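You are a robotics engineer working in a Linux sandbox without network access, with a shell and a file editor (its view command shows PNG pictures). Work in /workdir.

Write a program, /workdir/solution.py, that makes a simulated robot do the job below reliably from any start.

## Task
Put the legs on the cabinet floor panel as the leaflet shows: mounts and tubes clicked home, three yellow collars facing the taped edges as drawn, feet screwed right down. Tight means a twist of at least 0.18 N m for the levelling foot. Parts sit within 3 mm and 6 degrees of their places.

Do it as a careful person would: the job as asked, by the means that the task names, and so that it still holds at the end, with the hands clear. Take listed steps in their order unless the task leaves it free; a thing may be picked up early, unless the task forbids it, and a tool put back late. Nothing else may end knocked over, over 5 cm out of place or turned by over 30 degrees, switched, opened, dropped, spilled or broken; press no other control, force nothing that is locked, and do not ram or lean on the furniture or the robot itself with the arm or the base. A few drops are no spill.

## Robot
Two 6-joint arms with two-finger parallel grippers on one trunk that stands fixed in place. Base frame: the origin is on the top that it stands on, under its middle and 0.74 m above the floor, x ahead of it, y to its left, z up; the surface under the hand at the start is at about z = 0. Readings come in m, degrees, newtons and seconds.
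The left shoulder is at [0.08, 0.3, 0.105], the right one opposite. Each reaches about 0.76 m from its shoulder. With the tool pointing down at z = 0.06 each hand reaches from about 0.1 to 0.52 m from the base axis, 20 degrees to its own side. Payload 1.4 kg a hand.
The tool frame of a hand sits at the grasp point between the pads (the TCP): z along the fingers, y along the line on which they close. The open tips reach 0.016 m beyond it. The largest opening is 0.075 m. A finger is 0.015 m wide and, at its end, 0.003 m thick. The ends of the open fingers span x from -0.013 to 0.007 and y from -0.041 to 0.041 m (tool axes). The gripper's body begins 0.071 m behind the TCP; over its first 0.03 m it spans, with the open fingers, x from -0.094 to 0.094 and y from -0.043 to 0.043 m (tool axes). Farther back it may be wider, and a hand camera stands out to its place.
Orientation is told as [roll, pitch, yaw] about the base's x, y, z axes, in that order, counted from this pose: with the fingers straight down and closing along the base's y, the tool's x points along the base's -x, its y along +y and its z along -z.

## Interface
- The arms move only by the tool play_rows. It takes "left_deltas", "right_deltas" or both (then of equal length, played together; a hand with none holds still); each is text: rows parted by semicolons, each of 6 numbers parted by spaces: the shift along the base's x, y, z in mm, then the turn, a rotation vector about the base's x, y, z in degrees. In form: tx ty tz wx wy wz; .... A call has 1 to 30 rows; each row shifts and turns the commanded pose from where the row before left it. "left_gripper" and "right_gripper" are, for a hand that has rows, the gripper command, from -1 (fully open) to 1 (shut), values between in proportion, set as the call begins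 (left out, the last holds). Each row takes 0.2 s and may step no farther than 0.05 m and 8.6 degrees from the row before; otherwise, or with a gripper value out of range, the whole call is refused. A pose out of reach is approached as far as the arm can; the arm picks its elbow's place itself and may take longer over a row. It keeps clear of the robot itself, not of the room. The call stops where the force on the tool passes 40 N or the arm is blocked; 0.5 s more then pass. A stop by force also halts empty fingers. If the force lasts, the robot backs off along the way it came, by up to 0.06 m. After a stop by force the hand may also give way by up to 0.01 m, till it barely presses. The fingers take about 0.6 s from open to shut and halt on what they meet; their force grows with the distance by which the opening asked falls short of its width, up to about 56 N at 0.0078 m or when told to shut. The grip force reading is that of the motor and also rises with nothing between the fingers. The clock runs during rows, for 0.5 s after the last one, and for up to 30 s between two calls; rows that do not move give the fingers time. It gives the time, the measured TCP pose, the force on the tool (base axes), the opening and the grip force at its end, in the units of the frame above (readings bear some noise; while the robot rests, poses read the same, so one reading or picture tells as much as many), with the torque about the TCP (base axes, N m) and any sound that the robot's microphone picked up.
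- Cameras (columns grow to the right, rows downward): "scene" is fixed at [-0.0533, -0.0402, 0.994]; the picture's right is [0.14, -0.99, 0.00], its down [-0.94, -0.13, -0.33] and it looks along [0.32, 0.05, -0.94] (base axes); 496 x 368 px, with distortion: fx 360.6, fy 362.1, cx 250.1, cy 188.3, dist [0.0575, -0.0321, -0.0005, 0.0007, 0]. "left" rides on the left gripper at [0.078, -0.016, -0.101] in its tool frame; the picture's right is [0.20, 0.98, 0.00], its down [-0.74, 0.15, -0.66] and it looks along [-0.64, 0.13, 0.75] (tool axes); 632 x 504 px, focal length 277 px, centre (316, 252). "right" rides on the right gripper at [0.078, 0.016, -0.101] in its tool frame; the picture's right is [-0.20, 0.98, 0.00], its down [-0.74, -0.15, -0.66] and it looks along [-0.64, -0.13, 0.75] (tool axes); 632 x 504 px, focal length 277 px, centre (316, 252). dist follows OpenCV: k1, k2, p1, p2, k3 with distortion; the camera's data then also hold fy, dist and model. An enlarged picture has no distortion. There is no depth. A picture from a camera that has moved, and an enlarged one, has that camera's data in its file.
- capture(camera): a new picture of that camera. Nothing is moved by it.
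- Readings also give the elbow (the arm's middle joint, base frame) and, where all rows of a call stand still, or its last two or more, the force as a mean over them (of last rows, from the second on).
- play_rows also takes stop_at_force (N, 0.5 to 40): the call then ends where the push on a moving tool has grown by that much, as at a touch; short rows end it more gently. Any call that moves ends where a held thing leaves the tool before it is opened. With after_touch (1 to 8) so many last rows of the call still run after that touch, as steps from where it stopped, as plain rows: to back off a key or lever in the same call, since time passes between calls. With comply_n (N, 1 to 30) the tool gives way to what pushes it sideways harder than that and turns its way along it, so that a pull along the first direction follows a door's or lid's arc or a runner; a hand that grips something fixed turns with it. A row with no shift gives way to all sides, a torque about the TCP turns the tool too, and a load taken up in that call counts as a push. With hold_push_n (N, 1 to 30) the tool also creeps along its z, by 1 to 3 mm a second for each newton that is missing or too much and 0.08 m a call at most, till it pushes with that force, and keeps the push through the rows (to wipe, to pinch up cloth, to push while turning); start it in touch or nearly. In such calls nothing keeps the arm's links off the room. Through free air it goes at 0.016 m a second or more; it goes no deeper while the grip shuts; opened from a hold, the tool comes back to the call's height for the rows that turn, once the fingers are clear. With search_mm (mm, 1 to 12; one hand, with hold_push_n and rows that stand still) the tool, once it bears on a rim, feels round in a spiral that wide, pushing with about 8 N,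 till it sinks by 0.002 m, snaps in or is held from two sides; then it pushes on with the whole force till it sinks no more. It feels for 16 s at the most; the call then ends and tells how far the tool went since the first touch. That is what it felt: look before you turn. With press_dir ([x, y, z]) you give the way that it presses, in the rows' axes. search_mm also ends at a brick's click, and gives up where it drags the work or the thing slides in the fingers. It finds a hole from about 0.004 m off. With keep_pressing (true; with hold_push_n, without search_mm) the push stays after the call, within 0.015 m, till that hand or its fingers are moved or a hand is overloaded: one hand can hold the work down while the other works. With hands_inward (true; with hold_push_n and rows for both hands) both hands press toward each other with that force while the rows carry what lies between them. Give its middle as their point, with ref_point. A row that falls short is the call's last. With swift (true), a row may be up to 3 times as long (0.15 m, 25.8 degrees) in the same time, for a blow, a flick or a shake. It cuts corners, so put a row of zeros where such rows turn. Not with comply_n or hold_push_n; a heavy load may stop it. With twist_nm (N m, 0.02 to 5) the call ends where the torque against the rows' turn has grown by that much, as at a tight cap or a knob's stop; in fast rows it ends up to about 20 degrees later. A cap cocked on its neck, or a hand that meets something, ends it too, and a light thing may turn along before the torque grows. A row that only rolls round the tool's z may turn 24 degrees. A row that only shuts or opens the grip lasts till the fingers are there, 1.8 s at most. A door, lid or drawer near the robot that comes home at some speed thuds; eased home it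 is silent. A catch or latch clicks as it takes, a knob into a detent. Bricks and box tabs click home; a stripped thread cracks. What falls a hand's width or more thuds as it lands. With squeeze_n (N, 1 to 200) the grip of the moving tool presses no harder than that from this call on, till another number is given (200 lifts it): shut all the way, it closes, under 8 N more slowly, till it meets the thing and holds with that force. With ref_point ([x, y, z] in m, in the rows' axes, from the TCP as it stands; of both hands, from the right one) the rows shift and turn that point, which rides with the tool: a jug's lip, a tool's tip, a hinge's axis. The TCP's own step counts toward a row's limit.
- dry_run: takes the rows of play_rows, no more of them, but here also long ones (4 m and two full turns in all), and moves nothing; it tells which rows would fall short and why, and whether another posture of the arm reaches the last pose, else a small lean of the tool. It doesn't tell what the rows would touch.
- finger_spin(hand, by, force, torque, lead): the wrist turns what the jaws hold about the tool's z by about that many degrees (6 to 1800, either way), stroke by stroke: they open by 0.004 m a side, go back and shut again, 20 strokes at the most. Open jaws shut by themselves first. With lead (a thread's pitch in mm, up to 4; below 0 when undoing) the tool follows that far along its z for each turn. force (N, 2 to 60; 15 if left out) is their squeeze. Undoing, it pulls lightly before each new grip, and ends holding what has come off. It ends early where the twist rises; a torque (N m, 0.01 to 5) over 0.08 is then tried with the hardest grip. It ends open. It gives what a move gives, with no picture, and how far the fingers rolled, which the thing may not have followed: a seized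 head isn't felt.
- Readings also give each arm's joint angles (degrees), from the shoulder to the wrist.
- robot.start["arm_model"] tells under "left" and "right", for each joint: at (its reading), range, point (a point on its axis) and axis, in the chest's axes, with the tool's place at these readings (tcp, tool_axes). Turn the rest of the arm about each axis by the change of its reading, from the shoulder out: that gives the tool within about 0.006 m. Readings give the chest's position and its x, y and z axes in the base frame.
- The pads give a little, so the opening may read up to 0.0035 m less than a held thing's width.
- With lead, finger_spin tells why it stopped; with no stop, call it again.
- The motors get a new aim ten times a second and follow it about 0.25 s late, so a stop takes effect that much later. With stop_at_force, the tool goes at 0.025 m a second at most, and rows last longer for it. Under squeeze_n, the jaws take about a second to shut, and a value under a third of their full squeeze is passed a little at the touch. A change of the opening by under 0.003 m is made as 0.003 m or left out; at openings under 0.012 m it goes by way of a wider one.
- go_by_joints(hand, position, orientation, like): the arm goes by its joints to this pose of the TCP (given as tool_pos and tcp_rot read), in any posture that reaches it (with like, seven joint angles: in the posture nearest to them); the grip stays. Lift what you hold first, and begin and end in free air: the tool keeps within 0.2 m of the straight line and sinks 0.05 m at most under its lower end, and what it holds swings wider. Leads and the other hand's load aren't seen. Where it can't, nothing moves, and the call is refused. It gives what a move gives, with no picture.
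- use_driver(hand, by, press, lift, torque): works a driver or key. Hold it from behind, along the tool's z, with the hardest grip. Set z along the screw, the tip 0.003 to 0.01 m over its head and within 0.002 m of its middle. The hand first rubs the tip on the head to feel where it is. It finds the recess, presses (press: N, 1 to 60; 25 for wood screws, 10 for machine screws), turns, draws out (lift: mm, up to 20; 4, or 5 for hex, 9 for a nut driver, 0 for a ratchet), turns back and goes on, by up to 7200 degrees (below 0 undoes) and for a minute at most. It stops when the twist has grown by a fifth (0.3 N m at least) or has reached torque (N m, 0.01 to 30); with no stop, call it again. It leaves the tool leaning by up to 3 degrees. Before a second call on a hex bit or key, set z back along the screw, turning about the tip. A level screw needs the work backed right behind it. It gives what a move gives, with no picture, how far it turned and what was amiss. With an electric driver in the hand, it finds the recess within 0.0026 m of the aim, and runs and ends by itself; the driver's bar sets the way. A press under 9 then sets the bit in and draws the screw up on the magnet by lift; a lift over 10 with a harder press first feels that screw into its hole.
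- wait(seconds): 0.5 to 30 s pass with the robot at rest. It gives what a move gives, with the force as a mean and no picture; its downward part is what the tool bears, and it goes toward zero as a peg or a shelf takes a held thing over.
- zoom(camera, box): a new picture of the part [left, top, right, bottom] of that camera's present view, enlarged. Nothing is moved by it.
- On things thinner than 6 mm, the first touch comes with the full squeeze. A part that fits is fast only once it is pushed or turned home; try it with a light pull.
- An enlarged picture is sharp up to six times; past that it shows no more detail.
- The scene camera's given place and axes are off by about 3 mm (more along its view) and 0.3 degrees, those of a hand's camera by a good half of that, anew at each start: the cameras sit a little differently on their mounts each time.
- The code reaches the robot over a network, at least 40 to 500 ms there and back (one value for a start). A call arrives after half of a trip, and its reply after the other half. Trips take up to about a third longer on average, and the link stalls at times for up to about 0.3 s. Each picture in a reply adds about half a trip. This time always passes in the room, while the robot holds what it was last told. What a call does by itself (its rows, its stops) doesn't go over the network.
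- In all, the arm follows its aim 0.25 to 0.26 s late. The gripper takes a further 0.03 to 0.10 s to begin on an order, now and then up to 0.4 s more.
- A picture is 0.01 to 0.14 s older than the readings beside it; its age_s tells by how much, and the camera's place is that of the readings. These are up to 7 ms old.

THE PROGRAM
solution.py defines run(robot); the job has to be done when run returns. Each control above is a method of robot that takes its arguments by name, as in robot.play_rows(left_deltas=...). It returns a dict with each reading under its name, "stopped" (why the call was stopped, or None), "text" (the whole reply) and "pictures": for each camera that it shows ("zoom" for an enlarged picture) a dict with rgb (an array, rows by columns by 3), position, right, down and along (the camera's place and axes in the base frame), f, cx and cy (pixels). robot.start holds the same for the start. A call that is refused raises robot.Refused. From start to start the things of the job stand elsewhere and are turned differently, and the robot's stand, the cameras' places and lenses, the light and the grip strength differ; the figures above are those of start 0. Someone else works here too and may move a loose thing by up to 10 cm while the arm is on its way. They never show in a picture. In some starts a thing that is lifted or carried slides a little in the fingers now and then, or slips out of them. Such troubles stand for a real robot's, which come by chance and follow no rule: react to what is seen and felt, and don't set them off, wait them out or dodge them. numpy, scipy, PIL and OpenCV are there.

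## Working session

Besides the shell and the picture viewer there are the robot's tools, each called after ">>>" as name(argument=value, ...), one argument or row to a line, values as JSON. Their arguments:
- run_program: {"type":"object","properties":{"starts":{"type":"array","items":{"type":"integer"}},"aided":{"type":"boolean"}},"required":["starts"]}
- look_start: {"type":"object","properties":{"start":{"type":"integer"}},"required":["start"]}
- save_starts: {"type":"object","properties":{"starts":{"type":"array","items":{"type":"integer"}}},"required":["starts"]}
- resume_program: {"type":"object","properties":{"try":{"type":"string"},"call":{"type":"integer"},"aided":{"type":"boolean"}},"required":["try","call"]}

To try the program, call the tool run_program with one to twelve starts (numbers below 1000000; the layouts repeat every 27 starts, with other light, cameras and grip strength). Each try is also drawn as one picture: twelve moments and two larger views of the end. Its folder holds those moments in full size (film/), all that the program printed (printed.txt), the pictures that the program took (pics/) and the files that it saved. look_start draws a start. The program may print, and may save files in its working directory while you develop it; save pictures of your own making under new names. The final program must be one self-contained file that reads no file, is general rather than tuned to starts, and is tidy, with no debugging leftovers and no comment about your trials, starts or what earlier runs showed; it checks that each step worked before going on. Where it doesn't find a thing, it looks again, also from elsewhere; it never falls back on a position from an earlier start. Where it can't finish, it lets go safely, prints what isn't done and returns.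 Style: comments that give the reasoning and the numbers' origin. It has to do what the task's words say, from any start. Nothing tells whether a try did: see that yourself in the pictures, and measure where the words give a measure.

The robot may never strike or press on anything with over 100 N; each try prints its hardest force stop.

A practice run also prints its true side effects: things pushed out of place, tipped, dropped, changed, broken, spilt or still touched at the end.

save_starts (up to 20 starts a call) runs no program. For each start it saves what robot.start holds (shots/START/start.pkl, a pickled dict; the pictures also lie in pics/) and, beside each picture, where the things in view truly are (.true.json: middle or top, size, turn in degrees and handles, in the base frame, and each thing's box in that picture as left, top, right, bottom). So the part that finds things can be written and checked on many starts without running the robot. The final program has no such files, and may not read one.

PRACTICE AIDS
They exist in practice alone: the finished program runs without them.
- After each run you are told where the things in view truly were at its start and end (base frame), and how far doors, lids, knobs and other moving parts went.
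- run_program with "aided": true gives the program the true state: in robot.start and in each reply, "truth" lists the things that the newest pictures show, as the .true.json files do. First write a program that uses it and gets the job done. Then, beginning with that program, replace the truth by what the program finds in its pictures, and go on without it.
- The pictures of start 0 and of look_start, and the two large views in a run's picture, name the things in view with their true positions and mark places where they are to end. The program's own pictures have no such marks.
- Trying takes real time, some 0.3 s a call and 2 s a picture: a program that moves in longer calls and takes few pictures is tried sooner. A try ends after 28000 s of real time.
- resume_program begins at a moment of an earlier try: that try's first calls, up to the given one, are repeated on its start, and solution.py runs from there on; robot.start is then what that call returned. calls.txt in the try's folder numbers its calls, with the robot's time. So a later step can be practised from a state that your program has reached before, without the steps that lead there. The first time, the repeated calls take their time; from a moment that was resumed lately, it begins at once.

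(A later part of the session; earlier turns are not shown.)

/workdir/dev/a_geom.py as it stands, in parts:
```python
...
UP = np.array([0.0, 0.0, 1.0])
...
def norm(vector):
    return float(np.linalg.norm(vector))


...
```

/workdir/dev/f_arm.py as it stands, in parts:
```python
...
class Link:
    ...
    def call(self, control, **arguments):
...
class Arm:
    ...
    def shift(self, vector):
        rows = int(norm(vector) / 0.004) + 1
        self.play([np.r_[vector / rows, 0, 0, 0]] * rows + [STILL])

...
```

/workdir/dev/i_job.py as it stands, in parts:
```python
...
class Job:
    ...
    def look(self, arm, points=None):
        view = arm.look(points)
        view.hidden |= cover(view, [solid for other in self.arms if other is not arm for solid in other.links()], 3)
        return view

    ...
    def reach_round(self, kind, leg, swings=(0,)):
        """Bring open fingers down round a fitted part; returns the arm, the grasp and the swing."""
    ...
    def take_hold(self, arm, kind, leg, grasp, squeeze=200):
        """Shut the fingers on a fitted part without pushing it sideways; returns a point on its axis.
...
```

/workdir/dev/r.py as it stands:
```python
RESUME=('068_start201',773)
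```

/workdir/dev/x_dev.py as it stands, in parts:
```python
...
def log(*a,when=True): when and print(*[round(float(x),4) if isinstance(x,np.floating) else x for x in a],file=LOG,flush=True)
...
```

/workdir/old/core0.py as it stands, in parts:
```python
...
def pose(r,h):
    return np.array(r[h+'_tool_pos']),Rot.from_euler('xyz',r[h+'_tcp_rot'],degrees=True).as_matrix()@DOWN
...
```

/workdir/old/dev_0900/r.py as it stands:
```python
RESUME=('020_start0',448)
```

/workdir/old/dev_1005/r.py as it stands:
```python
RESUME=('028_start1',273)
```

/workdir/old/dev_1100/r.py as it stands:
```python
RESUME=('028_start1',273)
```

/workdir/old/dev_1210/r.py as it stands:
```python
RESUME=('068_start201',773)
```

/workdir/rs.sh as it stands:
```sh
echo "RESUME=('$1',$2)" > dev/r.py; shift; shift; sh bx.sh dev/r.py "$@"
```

```bash
cd /workdir; grep -nE "^@|MOVE|stance|   !|true [0-9]+ leg mount|tight|collar [0-9]|home|TROUBLE" runs/077_start234/log.txt | cut -c1-170 | sed -n 1,400p | awk 'NR>0' | tail -130
```

```text
153:        true 206 leg mount 3 [ 2.    1.21 76.    0.  ]
157:        true 217 leg mount 3 [ 1.13  0.1  28.    1.  ]
159:        true 219 leg mount 3 [ 1.13  0.1  28.    0.  ]
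161:   ! 220 heard : snap
163:   home 0.7 [ 1.4 -3.7  6. ] 4
164:@ 222 cpu 41 real 332
165:MOVE tube 2 right 0.3 [ 444.99 -281.99   -0.57] lean 8 t 325.6 plans 0 (0, 0) goal [208.46 -36.48  22.  ] 0
177:   ! 250 heard : snap
179:   home 0.2 [0.4 3.9 7.6] 5
180:@ 252 cpu 48 real 383
181:MOVE tube 0 right 0.4 [ 445.46 -150.9     0.33] lean 15 t 407.5 plans 0 (0, 0) goal [384.19 -58.58  22.  ] 0
191:   ! 281 heard : snap
193:   home -0.3 [4.3 3.9 9.5] 6
194:@ 283 cpu 53 real 429
195:MOVE tube 3 right 1.3 [ 374.14 -215.18   -0.45] lean 25 t 450.1 plans 0 (0, 0) goal [232.17 144.85  22.  ] 0
207:   ! 317 heard : snap
209:   home -0.8 [-1.7 -3.   4.8] 7
210:@ 319 cpu 57 real 486
211:MOVE tube 1 left 2.2 [ 378.95 -151.29   -0.03] lean 35 t 371.2 plans 0 (0, 0) goal [407.25 123.9   22.  ] 0
225:   ! 359 heard : snap
227:   home -1.3 [-1.6  0.6  8.9] 8
228:@ 361 cpu 59 real 551
229:MOVE collar 3 left 0.4 [410.88 232.95  -0.68] lean 8 t 560.2 plans 0 (0, 0) goal [230.96 147.98  84.  ] 0
232:        true 372 plinth collar 3 [  0.39   3.33 178.     1.  ]
235:        true 377 plinth collar 3 [  0.01  -1.87 141.     0.  ]
238:   home -0.0 [-0.6 -1.3  7.2] 8
239:@ 389 cpu 64 real 603
240:MOVE collar 2 left 1.2 [374.46 326.44  -0.62] lean 15 t 600.5 plans 0 (0, 0) goal [209.32 -37.3   84.  ] 0
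243:        true 406 plinth collar 2 [ -1.01   1.78 179.     1.  ]
246:        true 412 plinth collar 2 [  1.35  -1.07 144.     0.  ]
247:        true 415 plinth collar 2 [  1.35  -0.95 142.     1.  ]
250:   home -0.2 [ 0.6 -3.1  5.2] 8
251:@ 425 cpu 69 real 655
252:MOVE collar None left 4.7 [452.64 323.94   0.09] lean 20 t 650.8 plans 0 (0, 0) goal [308.28  43.23  18.  ] 0
256:@ 450 cpu 85 real 713
257:MOVE collar 0 right 1.2 [308.27  43.06  18.  ] lean 20 t 508.4 plans 0 (0, 0) goal [384.79 -58.52  84.  ] 0
260:        true 466 plinth collar 0 [  1.71  -0.1  182.    90.  ]
263:        true 474 plinth collar 0 [  2.59   0.02 144.    91.  ]
267:   home -0.4 [2.6 0.6 5. ] 8
268:@ 485 cpu 87 real 774
270:   fitted collar 0 0.97 0.19 [ 0.45 -0.1  -0.65] 0.4
271:   collar 0 0.4 0.0
272:@ 489 cpu 87 real 778
274:   fitted collar 2 0.92 0.19 [ 0.19  0.43 -0.43] 0.2
275:   collar 2 0.2 0.0
276:@ 491 cpu 87 real 781
278:   fitted collar 3 0.98 0.18 [ 0.06  0.2  -0.33] -0.2
279:   collar 3 -0.2 0.0
280:@ 494 cpu 87 real 790
281:MOVE foot 3 left 0.6 [ 208.67 -154.07   -0.16] lean 15 t 770.0 plans 0 (0, 0) goal [231.59 145.67 100.  ] 0
288:   home 14.0 [-0.4 -0.1 -0.6] 8
289:        true 519 plinth collar 3 [-0.26 -0.47 96.   -5.  ]
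290:        true 519 plinth collar 0 [ 1.59  0.89 96.   90.  ]
291:@ 519 cpu 95 real 838
292:   stance left 15 320 60 3.4
345:        true 587 plinth collar 3 [-0.27 -0.58 96.   -6.  ]
366:      tight 13.4 0.47
367:        true 608 plinth collar 3 [-0.26 -0.47 96.   -5.  ]
370:@ 609 cpu 98 real 1070
372:   fitted collar 3 0.91 0.19 [-0.46 -0.14 -0.35] -5.6
374:   fitted collar 3 0.88 0.19 [-0.29 -0.18 -0.77] -5.6
376:   fitted collar 3 0.84 0.19 [-0.33 -0.17 -0.62] -5.6
377:   collar 3 -5.6 0.0
378:   stance left 8 330 60 3.3
385:        true 634 plinth collar 3 [-0.12 -1.23 96.   -3.  ]
386:        true 634 leg mount 3 [ 1.13  0.1  27.    2.  ]
423:        true 679 plinth collar 0 [ 1.47  0.89 96.   91.  ]
444:        true 709 plinth collar 2 [ 0.63  1.67 96.   -0.  ]
445:        true 709 plinth collar 0 [-0.13 -0.66 96.   90.  ]
446:        true 709 leg mount 0 [  0.13  -0.29  27.   -91.  ]
448:        true 709 leg mount 3 [ 1.75  1.5  27.    1.  ]
450:        true 709 leg mount 1 [ 1.89 -0.1  27.   -1.  ]
452:        true 709 leg mount 2 [ -0.    1.3  27.  -90. ]
455:        true 710 plinth collar 3 [ 1.37  1.29 96.   -4.  ]
457:   stance left 0 340 0 15.0
459:   fitted collar 3 0.98 0.17 [ 0.01  0.02 -0.72] -2.9
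461:   fitted collar 3 0.99 0.17 [-0.18  0.04 -0.08] -3.0
465:        true 732 plinth collar 3 [ 1.49  0.88 96.    1.  ]
466:@ 733 cpu 106 real 1373
468:   fitted collar 3 0.99 0.18 [-0.1   0.08 -0.46] 1.4
469:   collar 3 1.4 0.0
470:@ 736 cpu 106 real 1378
471:MOVE foot 3 left 0.2 [268.07  47.5   18.  ] lean 8 t 1224.8 plans 0 (0, 0) goal [231.18 145.47 100.  ] 0
478:   home 14.9 [ 3.7 -1.4  1.6] 8
479:@ 763 cpu 113 real 1420
480:   stance left 15 320 60 3.4
502:        true 794 plinth collar 3 [-0.12 -0.64 96.    2.  ]
503:        true 794 plinth collar 2 [ 2.22  0.16 96.    1.  ]
504:        true 794 plinth collar 0 [ 1.47  0.89 96.   91.  ]
505:        true 794 leg mount 0 [  1.73   1.26  27.   -90.  ]
507:        true 794 leg mount 3 [ 0.14 -0.02 27.    2.  ]
509:        true 794 leg mount 1 [ 0.27  1.45 27.    0.  ]
511:        true 794 leg mount 2 [  1.59  -0.22  27.   -89.  ]
565:      tight 13.9 0.46
568:@ 859 cpu 117 real 1635
570:   fitted collar 3 0.92 0.18 [-0.29  0.16 -0.  ] 1.8
571:   collar 3 1.8 0.0
572:@ 862 cpu 117 real 1639
573:MOVE foot 2 right 0.5 [ 213.47 -231.     -1.15] lean 15 t 998.9 plans 0 (0, 0) goal [208.85 -36.84 100.  ] 0
580:        true 886 plinth collar 2 [ 2.22  0.04 96.    0.  ]
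582:   home 14.7 [-0.1  0.4  1.2] 8
583:@ 889 cpu 123 real 1684
584:   stance left 20 300 60 3.5
653:        true 977 plinth collar 0 [ 1.59  0.89 96.   90.  ]
659:      tight 14.2 0.47
662:@ 984 cpu 126 real 1888
664:   fitted collar 2 0.94 0.18 [ 0.24  0.39 -0.34] -0.2
665:   collar 2 -0.2 0.0
666:@ 989 cpu 127 real 1895
667:MOVE foot 1 left 0.8 [ 294.06 -152.32    0.36] lean 20 t 1664.7 plans 0 (0, 0) goal [406.02 124.43 100.  ] 0
674:   home 15.6 [ 0.6 -1.1  0. ] 8
675:@ 1021 cpu 130 real 1931
676:   stance left 25 340 60 3.6
753:      tight 14.2 0.42
756:@ 1112 cpu 133 real 2155
757:MOVE foot 0 right 0.7 [ 307.95 -230.15   -1.19] lean 20 t 1677.9 plans 0 (0, 0) goal [382.47 -57.49 100.  ] 0
764:   home 15.0 [1.8 0.8 0.6] 8
765:@ 1138 cpu 135 real 2188
766:   stance right 25 40 50 4.0
853:      tight 18.4 0.47
856:@ 1252 cpu 138 real 2435
858:   fitted collar 0 1.0 0.19 [ 0.45 -0.14 -0.39] 0.1
859:   collar 0 0.1 0.0
860:@ 1256 cpu 139 real 2440
862:   fitted collar 2 0.97 0.18 [ 0.19  0.28 -0.19] -0.3
863:   collar 2 -0.3 0.0
864:@ 1260 cpu 139 real 2444
866:   fitted collar 3 0.91 0.18 [-0.17  0.11 -0.2 ] 1.6
867:   collar 3 1.6 0.0
868:@ 1264 cpu 139 real 2451
```

```bash
cd /workdir && grep -n "heard" runs/077_start234/log.txt; sed -n 280,291p runs/077_start234/log.txt | cut -c1-200; sed -n 378,392p runs/077_start234/log.txt | cut -c1-200
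cat > dev/e24.py <<'E'
def truth_log(truth):
    log('   T', [(t['name'][-6:], np.round(t['centre'],3).tolist(), t['yaw']) for t in truth if 'panel' in t['name'] or ('leg' in t['name'] or 'foot' in t['name']) and norm(np.array(t['centre'][:2])-[.231,.145])<.03])
def resumed(job):
    arm,grasp,swing=job.reach_round('foot',3,(0,))
    axis=job.take_hold(arm,'foot',3,grasp,200)
    for k in range(14):
        arm.shift(0.003*UP); log('pull',k,arm.force,round(1000*arm.pose.p[2],1),job.link.clicks)
        if k%2: job.look(arm)
        if job.link.clicks<8: break
    job.link.call('capture',camera='scene')
E
sh rs.sh 077_start234 1264 dev/e24.py
```

```text
110:   ! 119 heard : snap
125:   ! 146 heard : snap
146:   ! 191 heard : snap
161:   ! 220 heard : snap
177:   ! 250 heard : snap
191:   ! 281 heard : snap
207:   ! 317 heard : snap
225:   ! 359 heard : snap
@ 494 cpu 87 real 790
MOVE foot 3 left 0.6 [ 208.67 -154.07   -0.16] lean 15 t 770.0 plans 0 (0, 0) goal [231.59 145.67 100.  ] 0
   loose 0.6 0.18 [ 2.58  0.06 -0.38] 1.1
   grip 0.0522 [-0.6  0.3 -0.1] [-1.32 -0.03 -2.3 ]
   held 0.54 0.07 [2.1  0.12 3.36] [-0.64  4.7  -2.75] y 0.26
   panel 0.87 1.95 [ 0.76 -0.08 -0.07] 0.16
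   aim (0, 0) [-0.41 -0.83 28.75]
   sunk 14 [-0.97 -0.45 14.12] [-0.4 -0.1 -0.6]
   home 14.0 [-0.4 -0.1 -0.6] 8
        true 519 plinth collar 3 [-0.26 -0.47 96.   -5.  ]
        true 519 plinth collar 0 [ 1.59  0.89 96.   90.  ]
@ 519 cpu 95 real 838
   stance left 8 330 60 3.3
   panel 0.8 2.39 [-1.07 -0.37 -0.14] 0.3
   fitted foot 3 0.98 0.12 [-0.12 -0.06  0.35] 0.2
   panel 0.86 2.19 [-0.56 -0.62  0.04] -0.03
   fitted foot 3 0.94 0.1 [-0.02  0.13  0.47] 0.3
   aimed [-0.01 -0.47  0.49] [0.13 0.18 0.04]
   hold [0.37 0.28 0.45] 0.0529 [ 1.8 -2.2  2.7]
        true 634 plinth collar 3 [-0.12 -1.23 96.   -3.  ]
        true 634 leg mount 3 [ 1.13  0.1  27.    2.  ]
        true 634 leg tube 3 [ 1.25 -0.89 74.   20.  ]
      turn -119.0 966 {} [0.8 0.5 0.4] [-0.02  0.04 -0.08] [-0.4   0.58  0.23] 8
   panel 0.85 2.24 [-0.19  0.56  0.18] 0.14
   fitted foot 3 0.92 0.1 [-0.15  0.05  1.57] 2.2
   aimed [-0.06  0.19 -0.35] [ 0.1  -0.11  0.16]
   hold [ 0.51  0.29 -0.12] 0.0529 [ 1.7 -0.2  0.3]
```

>>> resume_program(
  try="076_start234",
  call=1309,
  aided=true,
)

```text
start 234: the program ran to its end; ended at 2241 s after 19 calls; force stops 0; side effects: legs foot1 is still touched; picture: runs/078_start234/film.png
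truly, at the start (base frame, m): cabinet floor panel middle [0.307, 0.043, 0.009], turned -97.0 degrees; plinth collar middle [0.403, 0.231, 0.012], turned -80.0 degrees; plinth collar middle [0.366, 0.325, 0.012], turned -83.0 degrees; plinth collar middle [0.45, 0.317, 0.012], turned -17.0 degrees; leg mount middle [0.105, 0.137, 0.018], turned -116.0 degrees; leg tube middle [0.38, -0.151, 0.052], turned -81.0 degrees; levelling foot middle [0.21, -0.155, 0.021], turned -85.0 degrees; leg mount middle [0.183, 0.342, 0.018], turned -63.0 degrees; leg tube middle [0.375, -0.215, 0.052], turned -90.0 degrees; levelling foot middle [0.216, -0.232, 0.021], turned -91.0 degrees; leg mount middle [0.32, 0.238, 0.018], turned -84.0 degrees; leg tube middle [0.447, -0.15, 0.052], turned -107.0 degrees; levelling foot middle [0.296, -0.153, 0.021], turned -90.0 degrees; leg mount middle [0.224, 0.245, 0.018], turned -89.0 degrees; leg tube middle [0.446, -0.282, 0.052], turned -94.0 degrees; levelling foot middle [0.309, -0.231, 0.021], turned -94.0 degrees
truly, at the end (base frame, m): cabinet floor panel middle [0.307, 0.043, 0.009], turned -97.0 degrees; plinth collar middle [0.223, 0.146, 0.102], turned -100.0 degrees; plinth collar middle [0.204, -0.037, 0.096], turned -96.0 degrees; plinth collar middle [0.384, -0.065, 0.096], turned -7.0 degrees; leg mount middle [0.385, -0.059, 0.027], turned 173.0 degrees; leg tube middle [0.406, 0.124, 0.074], turned -17.0 degrees; levelling foot middle [0.232, 0.144, 0.126], turned -110.0 degrees; leg mount middle [0.232, 0.145, 0.032], turned -5.0 degrees; leg tube middle [0.232, 0.144, 0.08], turned -68.0 degrees; levelling foot middle [0.21, -0.038, 0.121], turned -29.0 degrees; leg mount middle [0.406, 0.124, 0.027], turned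 -97.0 degrees; leg tube middle [0.385, -0.059, 0.074], turned -90.0 degrees; levelling foot middle [0.406, 0.124, 0.121], turned -34.0 degrees; leg mount middle [0.21, -0.038, 0.027], turned 173.0 degrees; leg tube middle [0.21, -0.038, 0.074], turned -28.0 degrees; levelling foot middle [0.385, -0.059, 0.121], turned -77.0 degrees
```

```bash
cd /workdir && cp old/final_1210.py solution.py; cut -c1-260 runs/078_start234/log.txt
```

```text
   T [(' panel', [0.307, 0.043, 0.009], -97.0), ('g foot', [0.232, 0.145, 0.121], -110.0), (' mount', [0.232, 0.145, 0.027], -5.0), ('g tube', [0.232, 0.145, 0.074], -67.0)]
   T [(' panel', [0.307, 0.043, 0.009], -97.0), ('g foot', [0.232, 0.145, 0.121], -110.0), (' mount', [0.232, 0.145, 0.027], -5.0), ('g tube', [0.232, 0.145, 0.074], -67.0)]
   stance left 8 330 0 15.1
   T [(' panel', [0.307, 0.043, 0.009], -97.0), ('g foot', [0.232, 0.145, 0.121], -110.0), (' mount', [0.232, 0.145, 0.027], -5.0), ('g tube', [0.232, 0.145, 0.074], -67.0)]
   T [(' panel', [0.307, 0.043, 0.009], -97.0), ('g foot', [0.232, 0.145, 0.121], -110.0), (' mount', [0.232, 0.145, 0.027], -5.0), ('g tube', [0.232, 0.145, 0.074], -67.0)]
   T [(' panel', [0.307, 0.043, 0.009], -97.0), ('g foot', [0.232, 0.145, 0.121], -110.0), (' mount', [0.232, 0.145, 0.027], -5.0), ('g tube', [0.232, 0.145, 0.074], -67.0)]
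   T [(' panel', [0.307, 0.043, 0.009], -97.0), ('g foot', [0.232, 0.145, 0.121], -110.0), (' mount', [0.232, 0.145, 0.027], -5.0), ('g tube', [0.232, 0.145, 0.074], -67.0)]
   panel 0.73 2.66 [ 0.74 -0.22 -0.08] 0.03
   fitted foot 3 1.0 0.13 [-0.31 -0.25 -0.02] -3.4
   T [(' panel', [0.307, 0.043, 0.009], -97.0), ('g foot', [0.232, 0.145, 0.121], -110.0), (' mount', [0.232, 0.145, 0.027], -5.0), ('g tube', [0.232, 0.145, 0.074], -67.0)]
   T [(' panel', [0.307, 0.043, 0.009], -97.0), ('g foot', [0.232, 0.145, 0.121], -110.0), (' mount', [0.232, 0.145, 0.027], -5.0), ('g tube', [0.232, 0.145, 0.074], -67.0)]
   T [(' panel', [0.307, 0.043, 0.009], -97.0), ('g foot', [0.232, 0.145, 0.121], -110.0), (' mount', [0.232, 0.145, 0.027], -5.0), ('g tube', [0.232, 0.145, 0.074], -67.0)]
   T [(' panel', [0.307, 0.043, 0.009], -97.0), ('g foot', [0.232, 0.145, 0.121], -110.0), (' mount', [0.232, 0.145, 0.027], -5.0), ('g tube', [0.232, 0.145, 0.074], -67.0)]
   panel 0.73 2.39 [-0.32 -0.33 -0.09] 0.06
   fitted foot 3 0.96 0.11 [-0.54 -0.18  0.06] 0.8
   T [(' panel', [0.307, 0.043, 0.009], -97.0), ('g foot', [0.232, 0.145, 0.121], -110.0), (' mount', [0.232, 0.145, 0.027], -5.0), ('g tube', [0.232, 0.145, 0.074], -67.0)]
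   T [(' panel', [0.307, 0.043, 0.009], -97.0), ('g foot', [0.232, 0.145, 0.121], -110.0), (' mount', [0.232, 0.145, 0.027], -5.0), ('g tube', [0.232, 0.145, 0.074], -67.0)]
   T [(' panel', [0.307, 0.043, 0.009], -97.0), ('g foot', [0.232, 0.145, 0.121], -110.0), (' mount', [0.232, 0.145, 0.027], -5.0), ('g tube', [0.232, 0.145, 0.074], -67.0)]
   aimed [ 0.31  0.35 -0.37] [ 0.02 -0.02  0.25]
   T [(' panel', [0.307, 0.043, 0.009], -97.0), ('g foot', [0.231, 0.145, 0.121], -110.0), (' mount', [0.232, 0.145, 0.027], -5.0), ('g tube', [0.232, 0.145, 0.074], -67.0)]
   hold [ 0.2  -0.24 -0.23] 0.0527 [0.4 0.2 1.5]
   T [(' panel', [0.307, 0.043, 0.009], -97.0), ('g foot', [0.231, 0.145, 0.121], -110.0), (' mount', [0.232, 0.145, 0.027], -5.0), ('g tube', [0.232, 0.145, 0.074], -67.0)]
pull 0 [-1.6  0.8 -3.9] 136.2 8
   T [(' panel', [0.307, 0.043, 0.009], -97.0), ('g foot', [0.232, 0.145, 0.121], -110.0), (' mount', [0.232, 0.145, 0.027], -5.0), ('g tube', [0.232, 0.145, 0.074], -67.0)]
pull 1 [-1.8  2.2 -6.2] 136.4 8
   T [(' panel', [0.307, 0.043, 0.009], -97.0), ('g foot', [0.232, 0.145, 0.121], -110.0), (' mount', [0.232, 0.145, 0.027], -5.0), ('g tube', [0.232, 0.145, 0.074], -67.0)]
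   T [(' panel', [0.307, 0.043, 0.009], -97.0), ('g foot', [0.232, 0.144, 0.126], -110.0), (' mount', [0.232, 0.145, 0.032], -5.0), ('g tube', [0.232, 0.144, 0.08], -68.0)]
   ! 1282 heard : pop
pull 2 [ 0.3  0.6 -1.1] 142.0 7
   T [(' panel', [0.307, 0.043, 0.009], -97.0), ('g foot', [0.232, 0.144, 0.126], -110.0), (' mount', [0.232, 0.145, 0.032], -5.0), ('g tube', [0.232, 0.144, 0.08], -68.0)]
end 1283 cpu 3 real 2436
```

```bash
cd /workdir && cmp solution.py runs/076_start234/solution.py && cmp solution.py runs/075_start216/solution.py && echo same
```

```text
same
```

>>> run_program(
  starts=[238,240,242],
)

```text
start 238: the program ran to its end; ended at 1693 s after 1021 calls; force stops 0; side effects: none; picture: runs/079_start238/film.png
truly, at the start (base frame, m): cabinet floor panel middle [0.326, 0.142, 0.009], turned -85.0 degrees; plinth collar middle [0.422, 0.354, 0.012], turned -89.0 degrees; plinth collar middle [0.446, 0.445, 0.012], turned -80.0 degrees; plinth collar middle [0.492, 0.357, 0.012], turned -24.0 degrees; leg mount middle [0.23, 0.338, 0.018], turned -100.0 degrees; leg tube middle [0.376, -0.047, 0.052], turned -90.0 degrees; levelling foot middle [0.116, 0.069, 0.021], turned -58.0 degrees; leg mount middle [0.138, 0.365, 0.018], turned -87.0 degrees; leg tube middle [0.381, -0.132, 0.052], turned -80.0 degrees; levelling foot middle [0.137, -0.065, 0.021], turned -52.0 degrees; leg mount middle [0.321, 0.331, 0.018], turned -91.0 degrees; leg tube middle [0.469, -0.043, 0.052], turned -87.0 degrees; levelling foot middle [0.264, -0.058, 0.021], turned -78.0 degrees; leg mount middle [0.314, 0.424, 0.018], turned -84.0 degrees; leg tube middle [0.46, -0.127, 0.052], turned -115.0 degrees; levelling foot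 middle [0.298, -0.138, 0.021], turned -97.0 degrees
truly, at the end (base frame, m): cabinet floor panel middle [0.326, 0.143, 0.009], turned -85.0 degrees; plinth collar middle [0.225, 0.228, 0.096], turned -86.0 degrees; plinth collar middle [0.423, 0.052, 0.096], turned 6.0 degrees; plinth collar middle [0.24, 0.044, 0.096], turned -85.0 degrees; leg mount middle [0.246, 0.045, 0.027], turned -176.0 degrees; leg tube middle [0.232, 0.228, 0.074], turned -68.0 degrees; levelling foot middle [0.232, 0.228, 0.121], turned -5.0 degrees; leg mount middle [0.232, 0.228, 0.027], turned -176.0 degrees; leg tube middle [0.246, 0.045, 0.074], turned -42.0 degrees; levelling foot middle [0.246, 0.045, 0.121], turned -29.0 degrees; leg mount middle [0.407, 0.242, 0.027], turned -85.0 degrees; leg tube middle [0.407, 0.242, 0.074], turned -59.0 degrees; levelling foot middle [0.407, 0.242, 0.121], turned -33.0 degrees; leg mount middle [0.422, 0.059, 0.027], turned -86.0 degrees; leg tube middle [0.422, 0.059, 0.074], turned -94.0 degrees; levelling foot middle [0.422, 0.059, 0.121], turned -76.0 degrees
Looking again: a mount isn't where it was.
Done: four legs are clicked home, with their collars and tight feet.

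start 240: the program ran to its end; ended at 1498 s after 1005 calls; force stops 0; side effects: none; picture: runs/079_start240/film.png
truly, at the start (base frame, m): cabinet floor panel middle [0.326, 0.142, 0.009], turned -87.0 degrees; plinth collar middle [0.369, 0.335, 0.012], turned -104.0 degrees; plinth collar middle [0.433, 0.435, 0.012], turned -72.0 degrees; plinth collar middle [0.465, 0.353, 0.012], turned 14.0 degrees; leg mount middle [0.184, 0.341, 0.018], turned -78.0 degrees; leg tube middle [0.393, -0.054, 0.052], turned -74.0 degrees; levelling foot middle [0.162, -0.049, 0.021], turned -113.0 degrees; leg mount middle [0.168, 0.436, 0.018], turned -100.0 degrees; leg tube middle [0.395, -0.147, 0.052], turned -76.0 degrees; levelling foot middle [0.202, -0.149, 0.021], turned -109.0 degrees; leg mount middle [0.271, 0.346, 0.018], turned -76.0 degrees; leg tube middle [0.513, 0.021, 0.052], turned -66.0 degrees; levelling foot middle [0.318, -0.05, 0.021], turned -90.0 degrees; leg mount middle [0.304, 0.438, 0.018], turned -103.0 degrees; leg tube middle [0.477, -0.111, 0.052], turned -81.0 degrees; levelling foot middle [0.306, -0.157, 0.021], turned -78.0 degrees
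truly, at the end (base frame, m): cabinet floor panel middle [0.326, 0.142, 0.009], turned -87.0 degrees; plinth collar middle [0.227, 0.229, 0.096], turned -88.0 degrees; plinth collar middle [0.237, 0.045, 0.096], turned -87.0 degrees; plinth collar middle [0.419, 0.049, 0.096], turned 2.0 degrees; leg mount middle [0.234, 0.229, 0.027], turned -87.0 degrees; leg tube middle [0.234, 0.229, 0.074], turned -37.0 degrees; levelling foot middle [0.41, 0.239, 0.121], turned -46.0 degrees; leg mount middle [0.419, 0.055, 0.027], turned -179.0 degrees; leg tube middle [0.244, 0.045, 0.074], turned -37.0 degrees; levelling foot middle [0.234, 0.229, 0.121], turned -52.0 degrees; leg mount middle [0.41, 0.239, 0.027], turned -87.0 degrees; leg tube middle [0.41, 0.239, 0.074], turned -42.0 degrees; levelling foot middle [0.244, 0.045, 0.121], turned -74.0 degrees; leg mount middle [0.244, 0.045, 0.027], turned -177.0 degrees; leg tube middle [0.419, 0.055, 0.074], turned -69.0 degrees; levelling foot middle [0.419, 0.055, 0.121], turned -51.0 degrees
Done: four legs are clicked home, with their collars and tight feet.

start 242: the program ran to its end; ended at 1846 s after 1007 calls; force stops 0; side effects: none; picture: runs/079_start242/film.png
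truly, at the start (base frame, m): cabinet floor panel middle [0.297, 0.05, 0.009], turned -92.0 degrees; plinth collar middle [0.419, 0.239, 0.012], turned -84.0 degrees; plinth collar middle [0.417, 0.339, 0.012], turned -89.0 degrees; plinth collar middle [0.489, 0.132, 0.012], turned 19.0 degrees; leg mount middle [0.182, 0.243, 0.018], turned -74.0 degrees; leg tube middle [0.487, -0.045, 0.052], turned -119.0 degrees; levelling foot middle [0.161, -0.148, 0.021], turned -122.0 degrees; leg mount middle [0.191, 0.347, 0.018], turned -83.0 degrees; leg tube middle [0.405, -0.206, 0.052], turned -98.0 degrees; levelling foot middle [0.224, -0.231, 0.021], turned -95.0 degrees; leg mount middle [0.31, 0.242, 0.018], turned -89.0 degrees; leg tube middle [0.467, -0.136, 0.052], turned -73.0 degrees; levelling foot middle [0.287, -0.137, 0.021], turned -75.0 degrees; leg mount middle [0.306, 0.347, 0.018], turned -86.0 degrees; leg tube middle [0.517, -0.212, 0.052], turned -64.0 degrees; levelling foot middle [0.328, -0.25, 0.021], turned -100.0 degrees
truly, at the end (base frame, m): cabinet floor panel middle [0.299, 0.052, 0.009], turned -93.0 degrees; plinth collar middle [0.201, -0.034, 0.096], turned -93.0 degrees; plinth collar middle [0.21, 0.15, 0.096], turned -96.0 degrees; plinth collar middle [0.382, -0.052, 0.096], turned -3.0 degrees; leg mount middle [0.393, 0.139, 0.027], turned -93.0 degrees; leg tube middle [0.393, 0.139, 0.074], turned -127.0 degrees; levelling foot middle [0.217, 0.149, 0.121], turned -103.0 degrees; leg mount middle [0.217, 0.149, 0.027], turned -95.0 degrees; leg tube middle [0.207, -0.035, 0.074], turned -60.0 degrees; levelling foot middle [0.382, -0.045, 0.121], turned -53.0 degrees; leg mount middle [0.207, -0.035, 0.027],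 turned 177.0 degrees; leg tube middle [0.382, -0.045, 0.074], turned -62.0 degrees; levelling foot middle [0.393, 0.139, 0.121], turned -8.0 degrees; leg mount middle [0.382, -0.045, 0.027], turned -93.0 degrees; leg tube middle [0.217, 0.149, 0.074], turned -12.0 degrees; levelling foot middle [0.207, -0.035, 0.121], turned -115.0 degrees
Looking again: a mount isn't where it was.
Done: four legs are clicked home, with their collars and tight feet.
```

```bash
cd /workdir; cmp solution.py old/final_1210.py && cmp solution.py runs/079_start242/solution.py && echo "solution.py is the tested final"; for d in runs/075_* runs/076_* runs/079_*; do echo "$d: $(grep -c "isn't where" $d/printed.txt) moved, $(grep -c 'left the tool' $d/printed.txt) slips, $(grep -c 'held up' $d/printed.txt) held, $(grep -c '^Done' $d/printed.txt) done"; done
```

```text
solution.py is the tested final
runs/075_start216: 1 moved, 0 slips, 0 held, 1 done
runs/075_start219: 0 moved, 0 slips, 0 held, 1 done
runs/075_start222: 1 moved, 0 slips, 0 held, 1 done
runs/075_start224: 0 moved, 0 slips, 0 held, 1 done
runs/075_start226: 1 moved, 0 slips, 0 held, 1 done
runs/075_start228: 0 moved, 2 slips, 0 held, 1 done
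runs/075_start230: 1 moved, 1 slips, 0 held, 1 done
runs/075_start233: 1 moved, 0 slips, 0 held, 1 done
runs/075_start235: 1 moved, 0 slips, 0 held, 1 done
runs/075_start237: 0 moved, 2 slips, 1 held, 1 done
runs/075_start239: 1 moved, 0 slips, 0 held, 1 done
runs/075_start241: 0 moved, 0 slips, 0 held, 1 done
runs/076_start217: 0 moved, 0 slips, 0 held, 1 done
runs/076_start218: 0 moved, 0 slips, 0 held, 1 done
runs/076_start220: 0 moved, 0 slips, 0 held, 1 done
runs/076_start221: 1 moved, 0 slips, 0 held, 1 done
runs/076_start223: 0 moved, 0 slips, 0 held, 1 done
runs/076_start225: 0 moved, 0 slips, 0 held, 1 done
runs/076_start227: 1 moved, 0 slips, 0 held, 1 done
runs/076_start229: 0 moved, 0 slips, 0 held, 1 done
runs/076_start231: 0 moved, 0 slips, 0 held, 1 done
runs/076_start232: 0 moved, 0 slips, 0 held, 1 done
runs/076_start234: 0 moved, 0 slips, 0 held, 1 done
runs/076_start236: 1 moved, 0 slips, 0 held, 1 done
runs/079_start238: 1 moved, 0 slips, 0 held, 1 done
runs/079_start240: 0 moved, 0 slips, 0 held, 1 done
runs/079_start242: 1 moved, 0 slips, 0 held, 1 done
```

View /workdir/runs/079_start242/film.png

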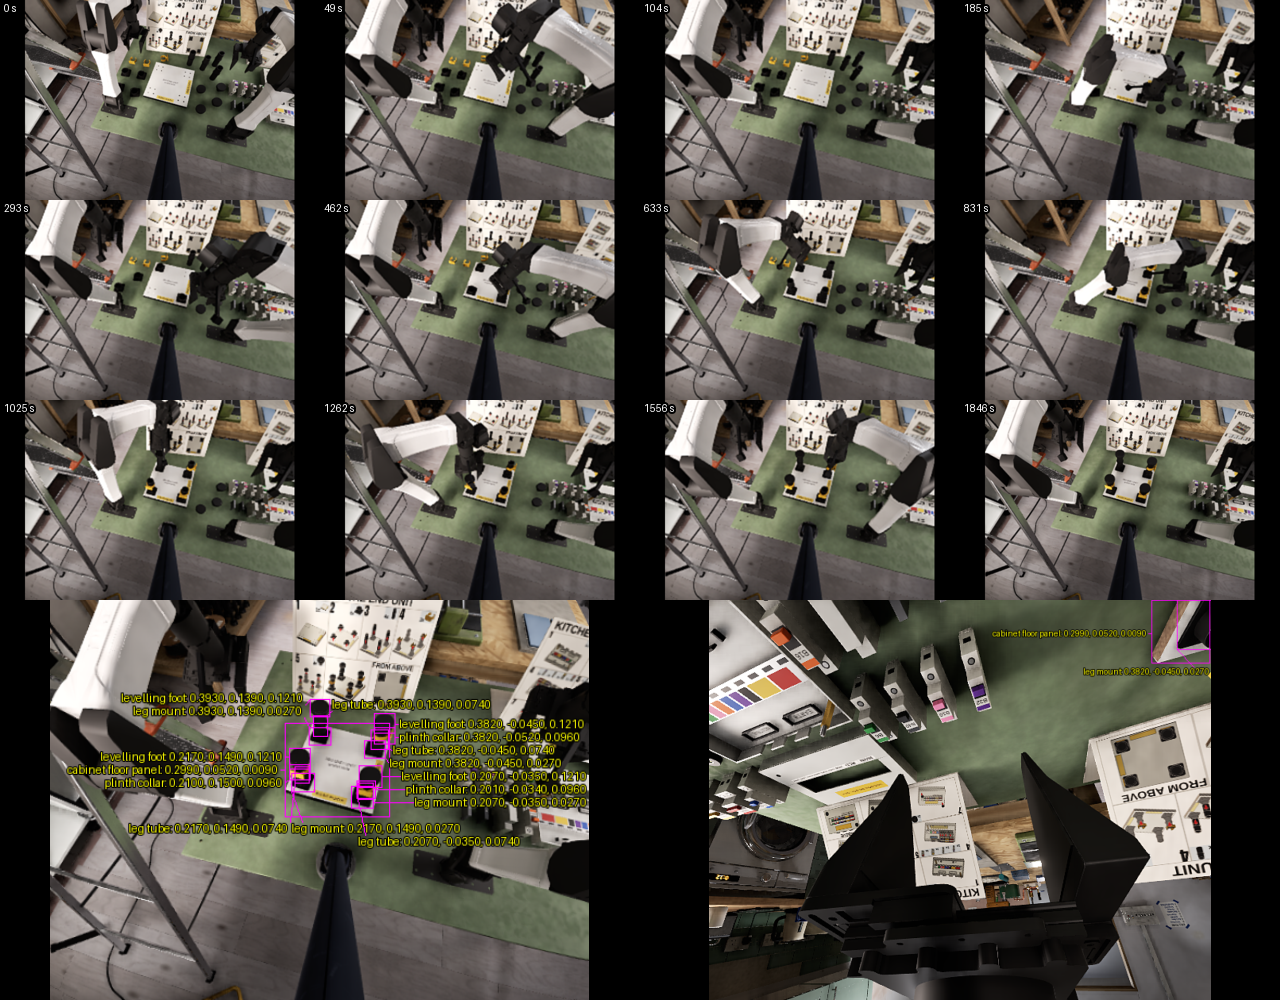

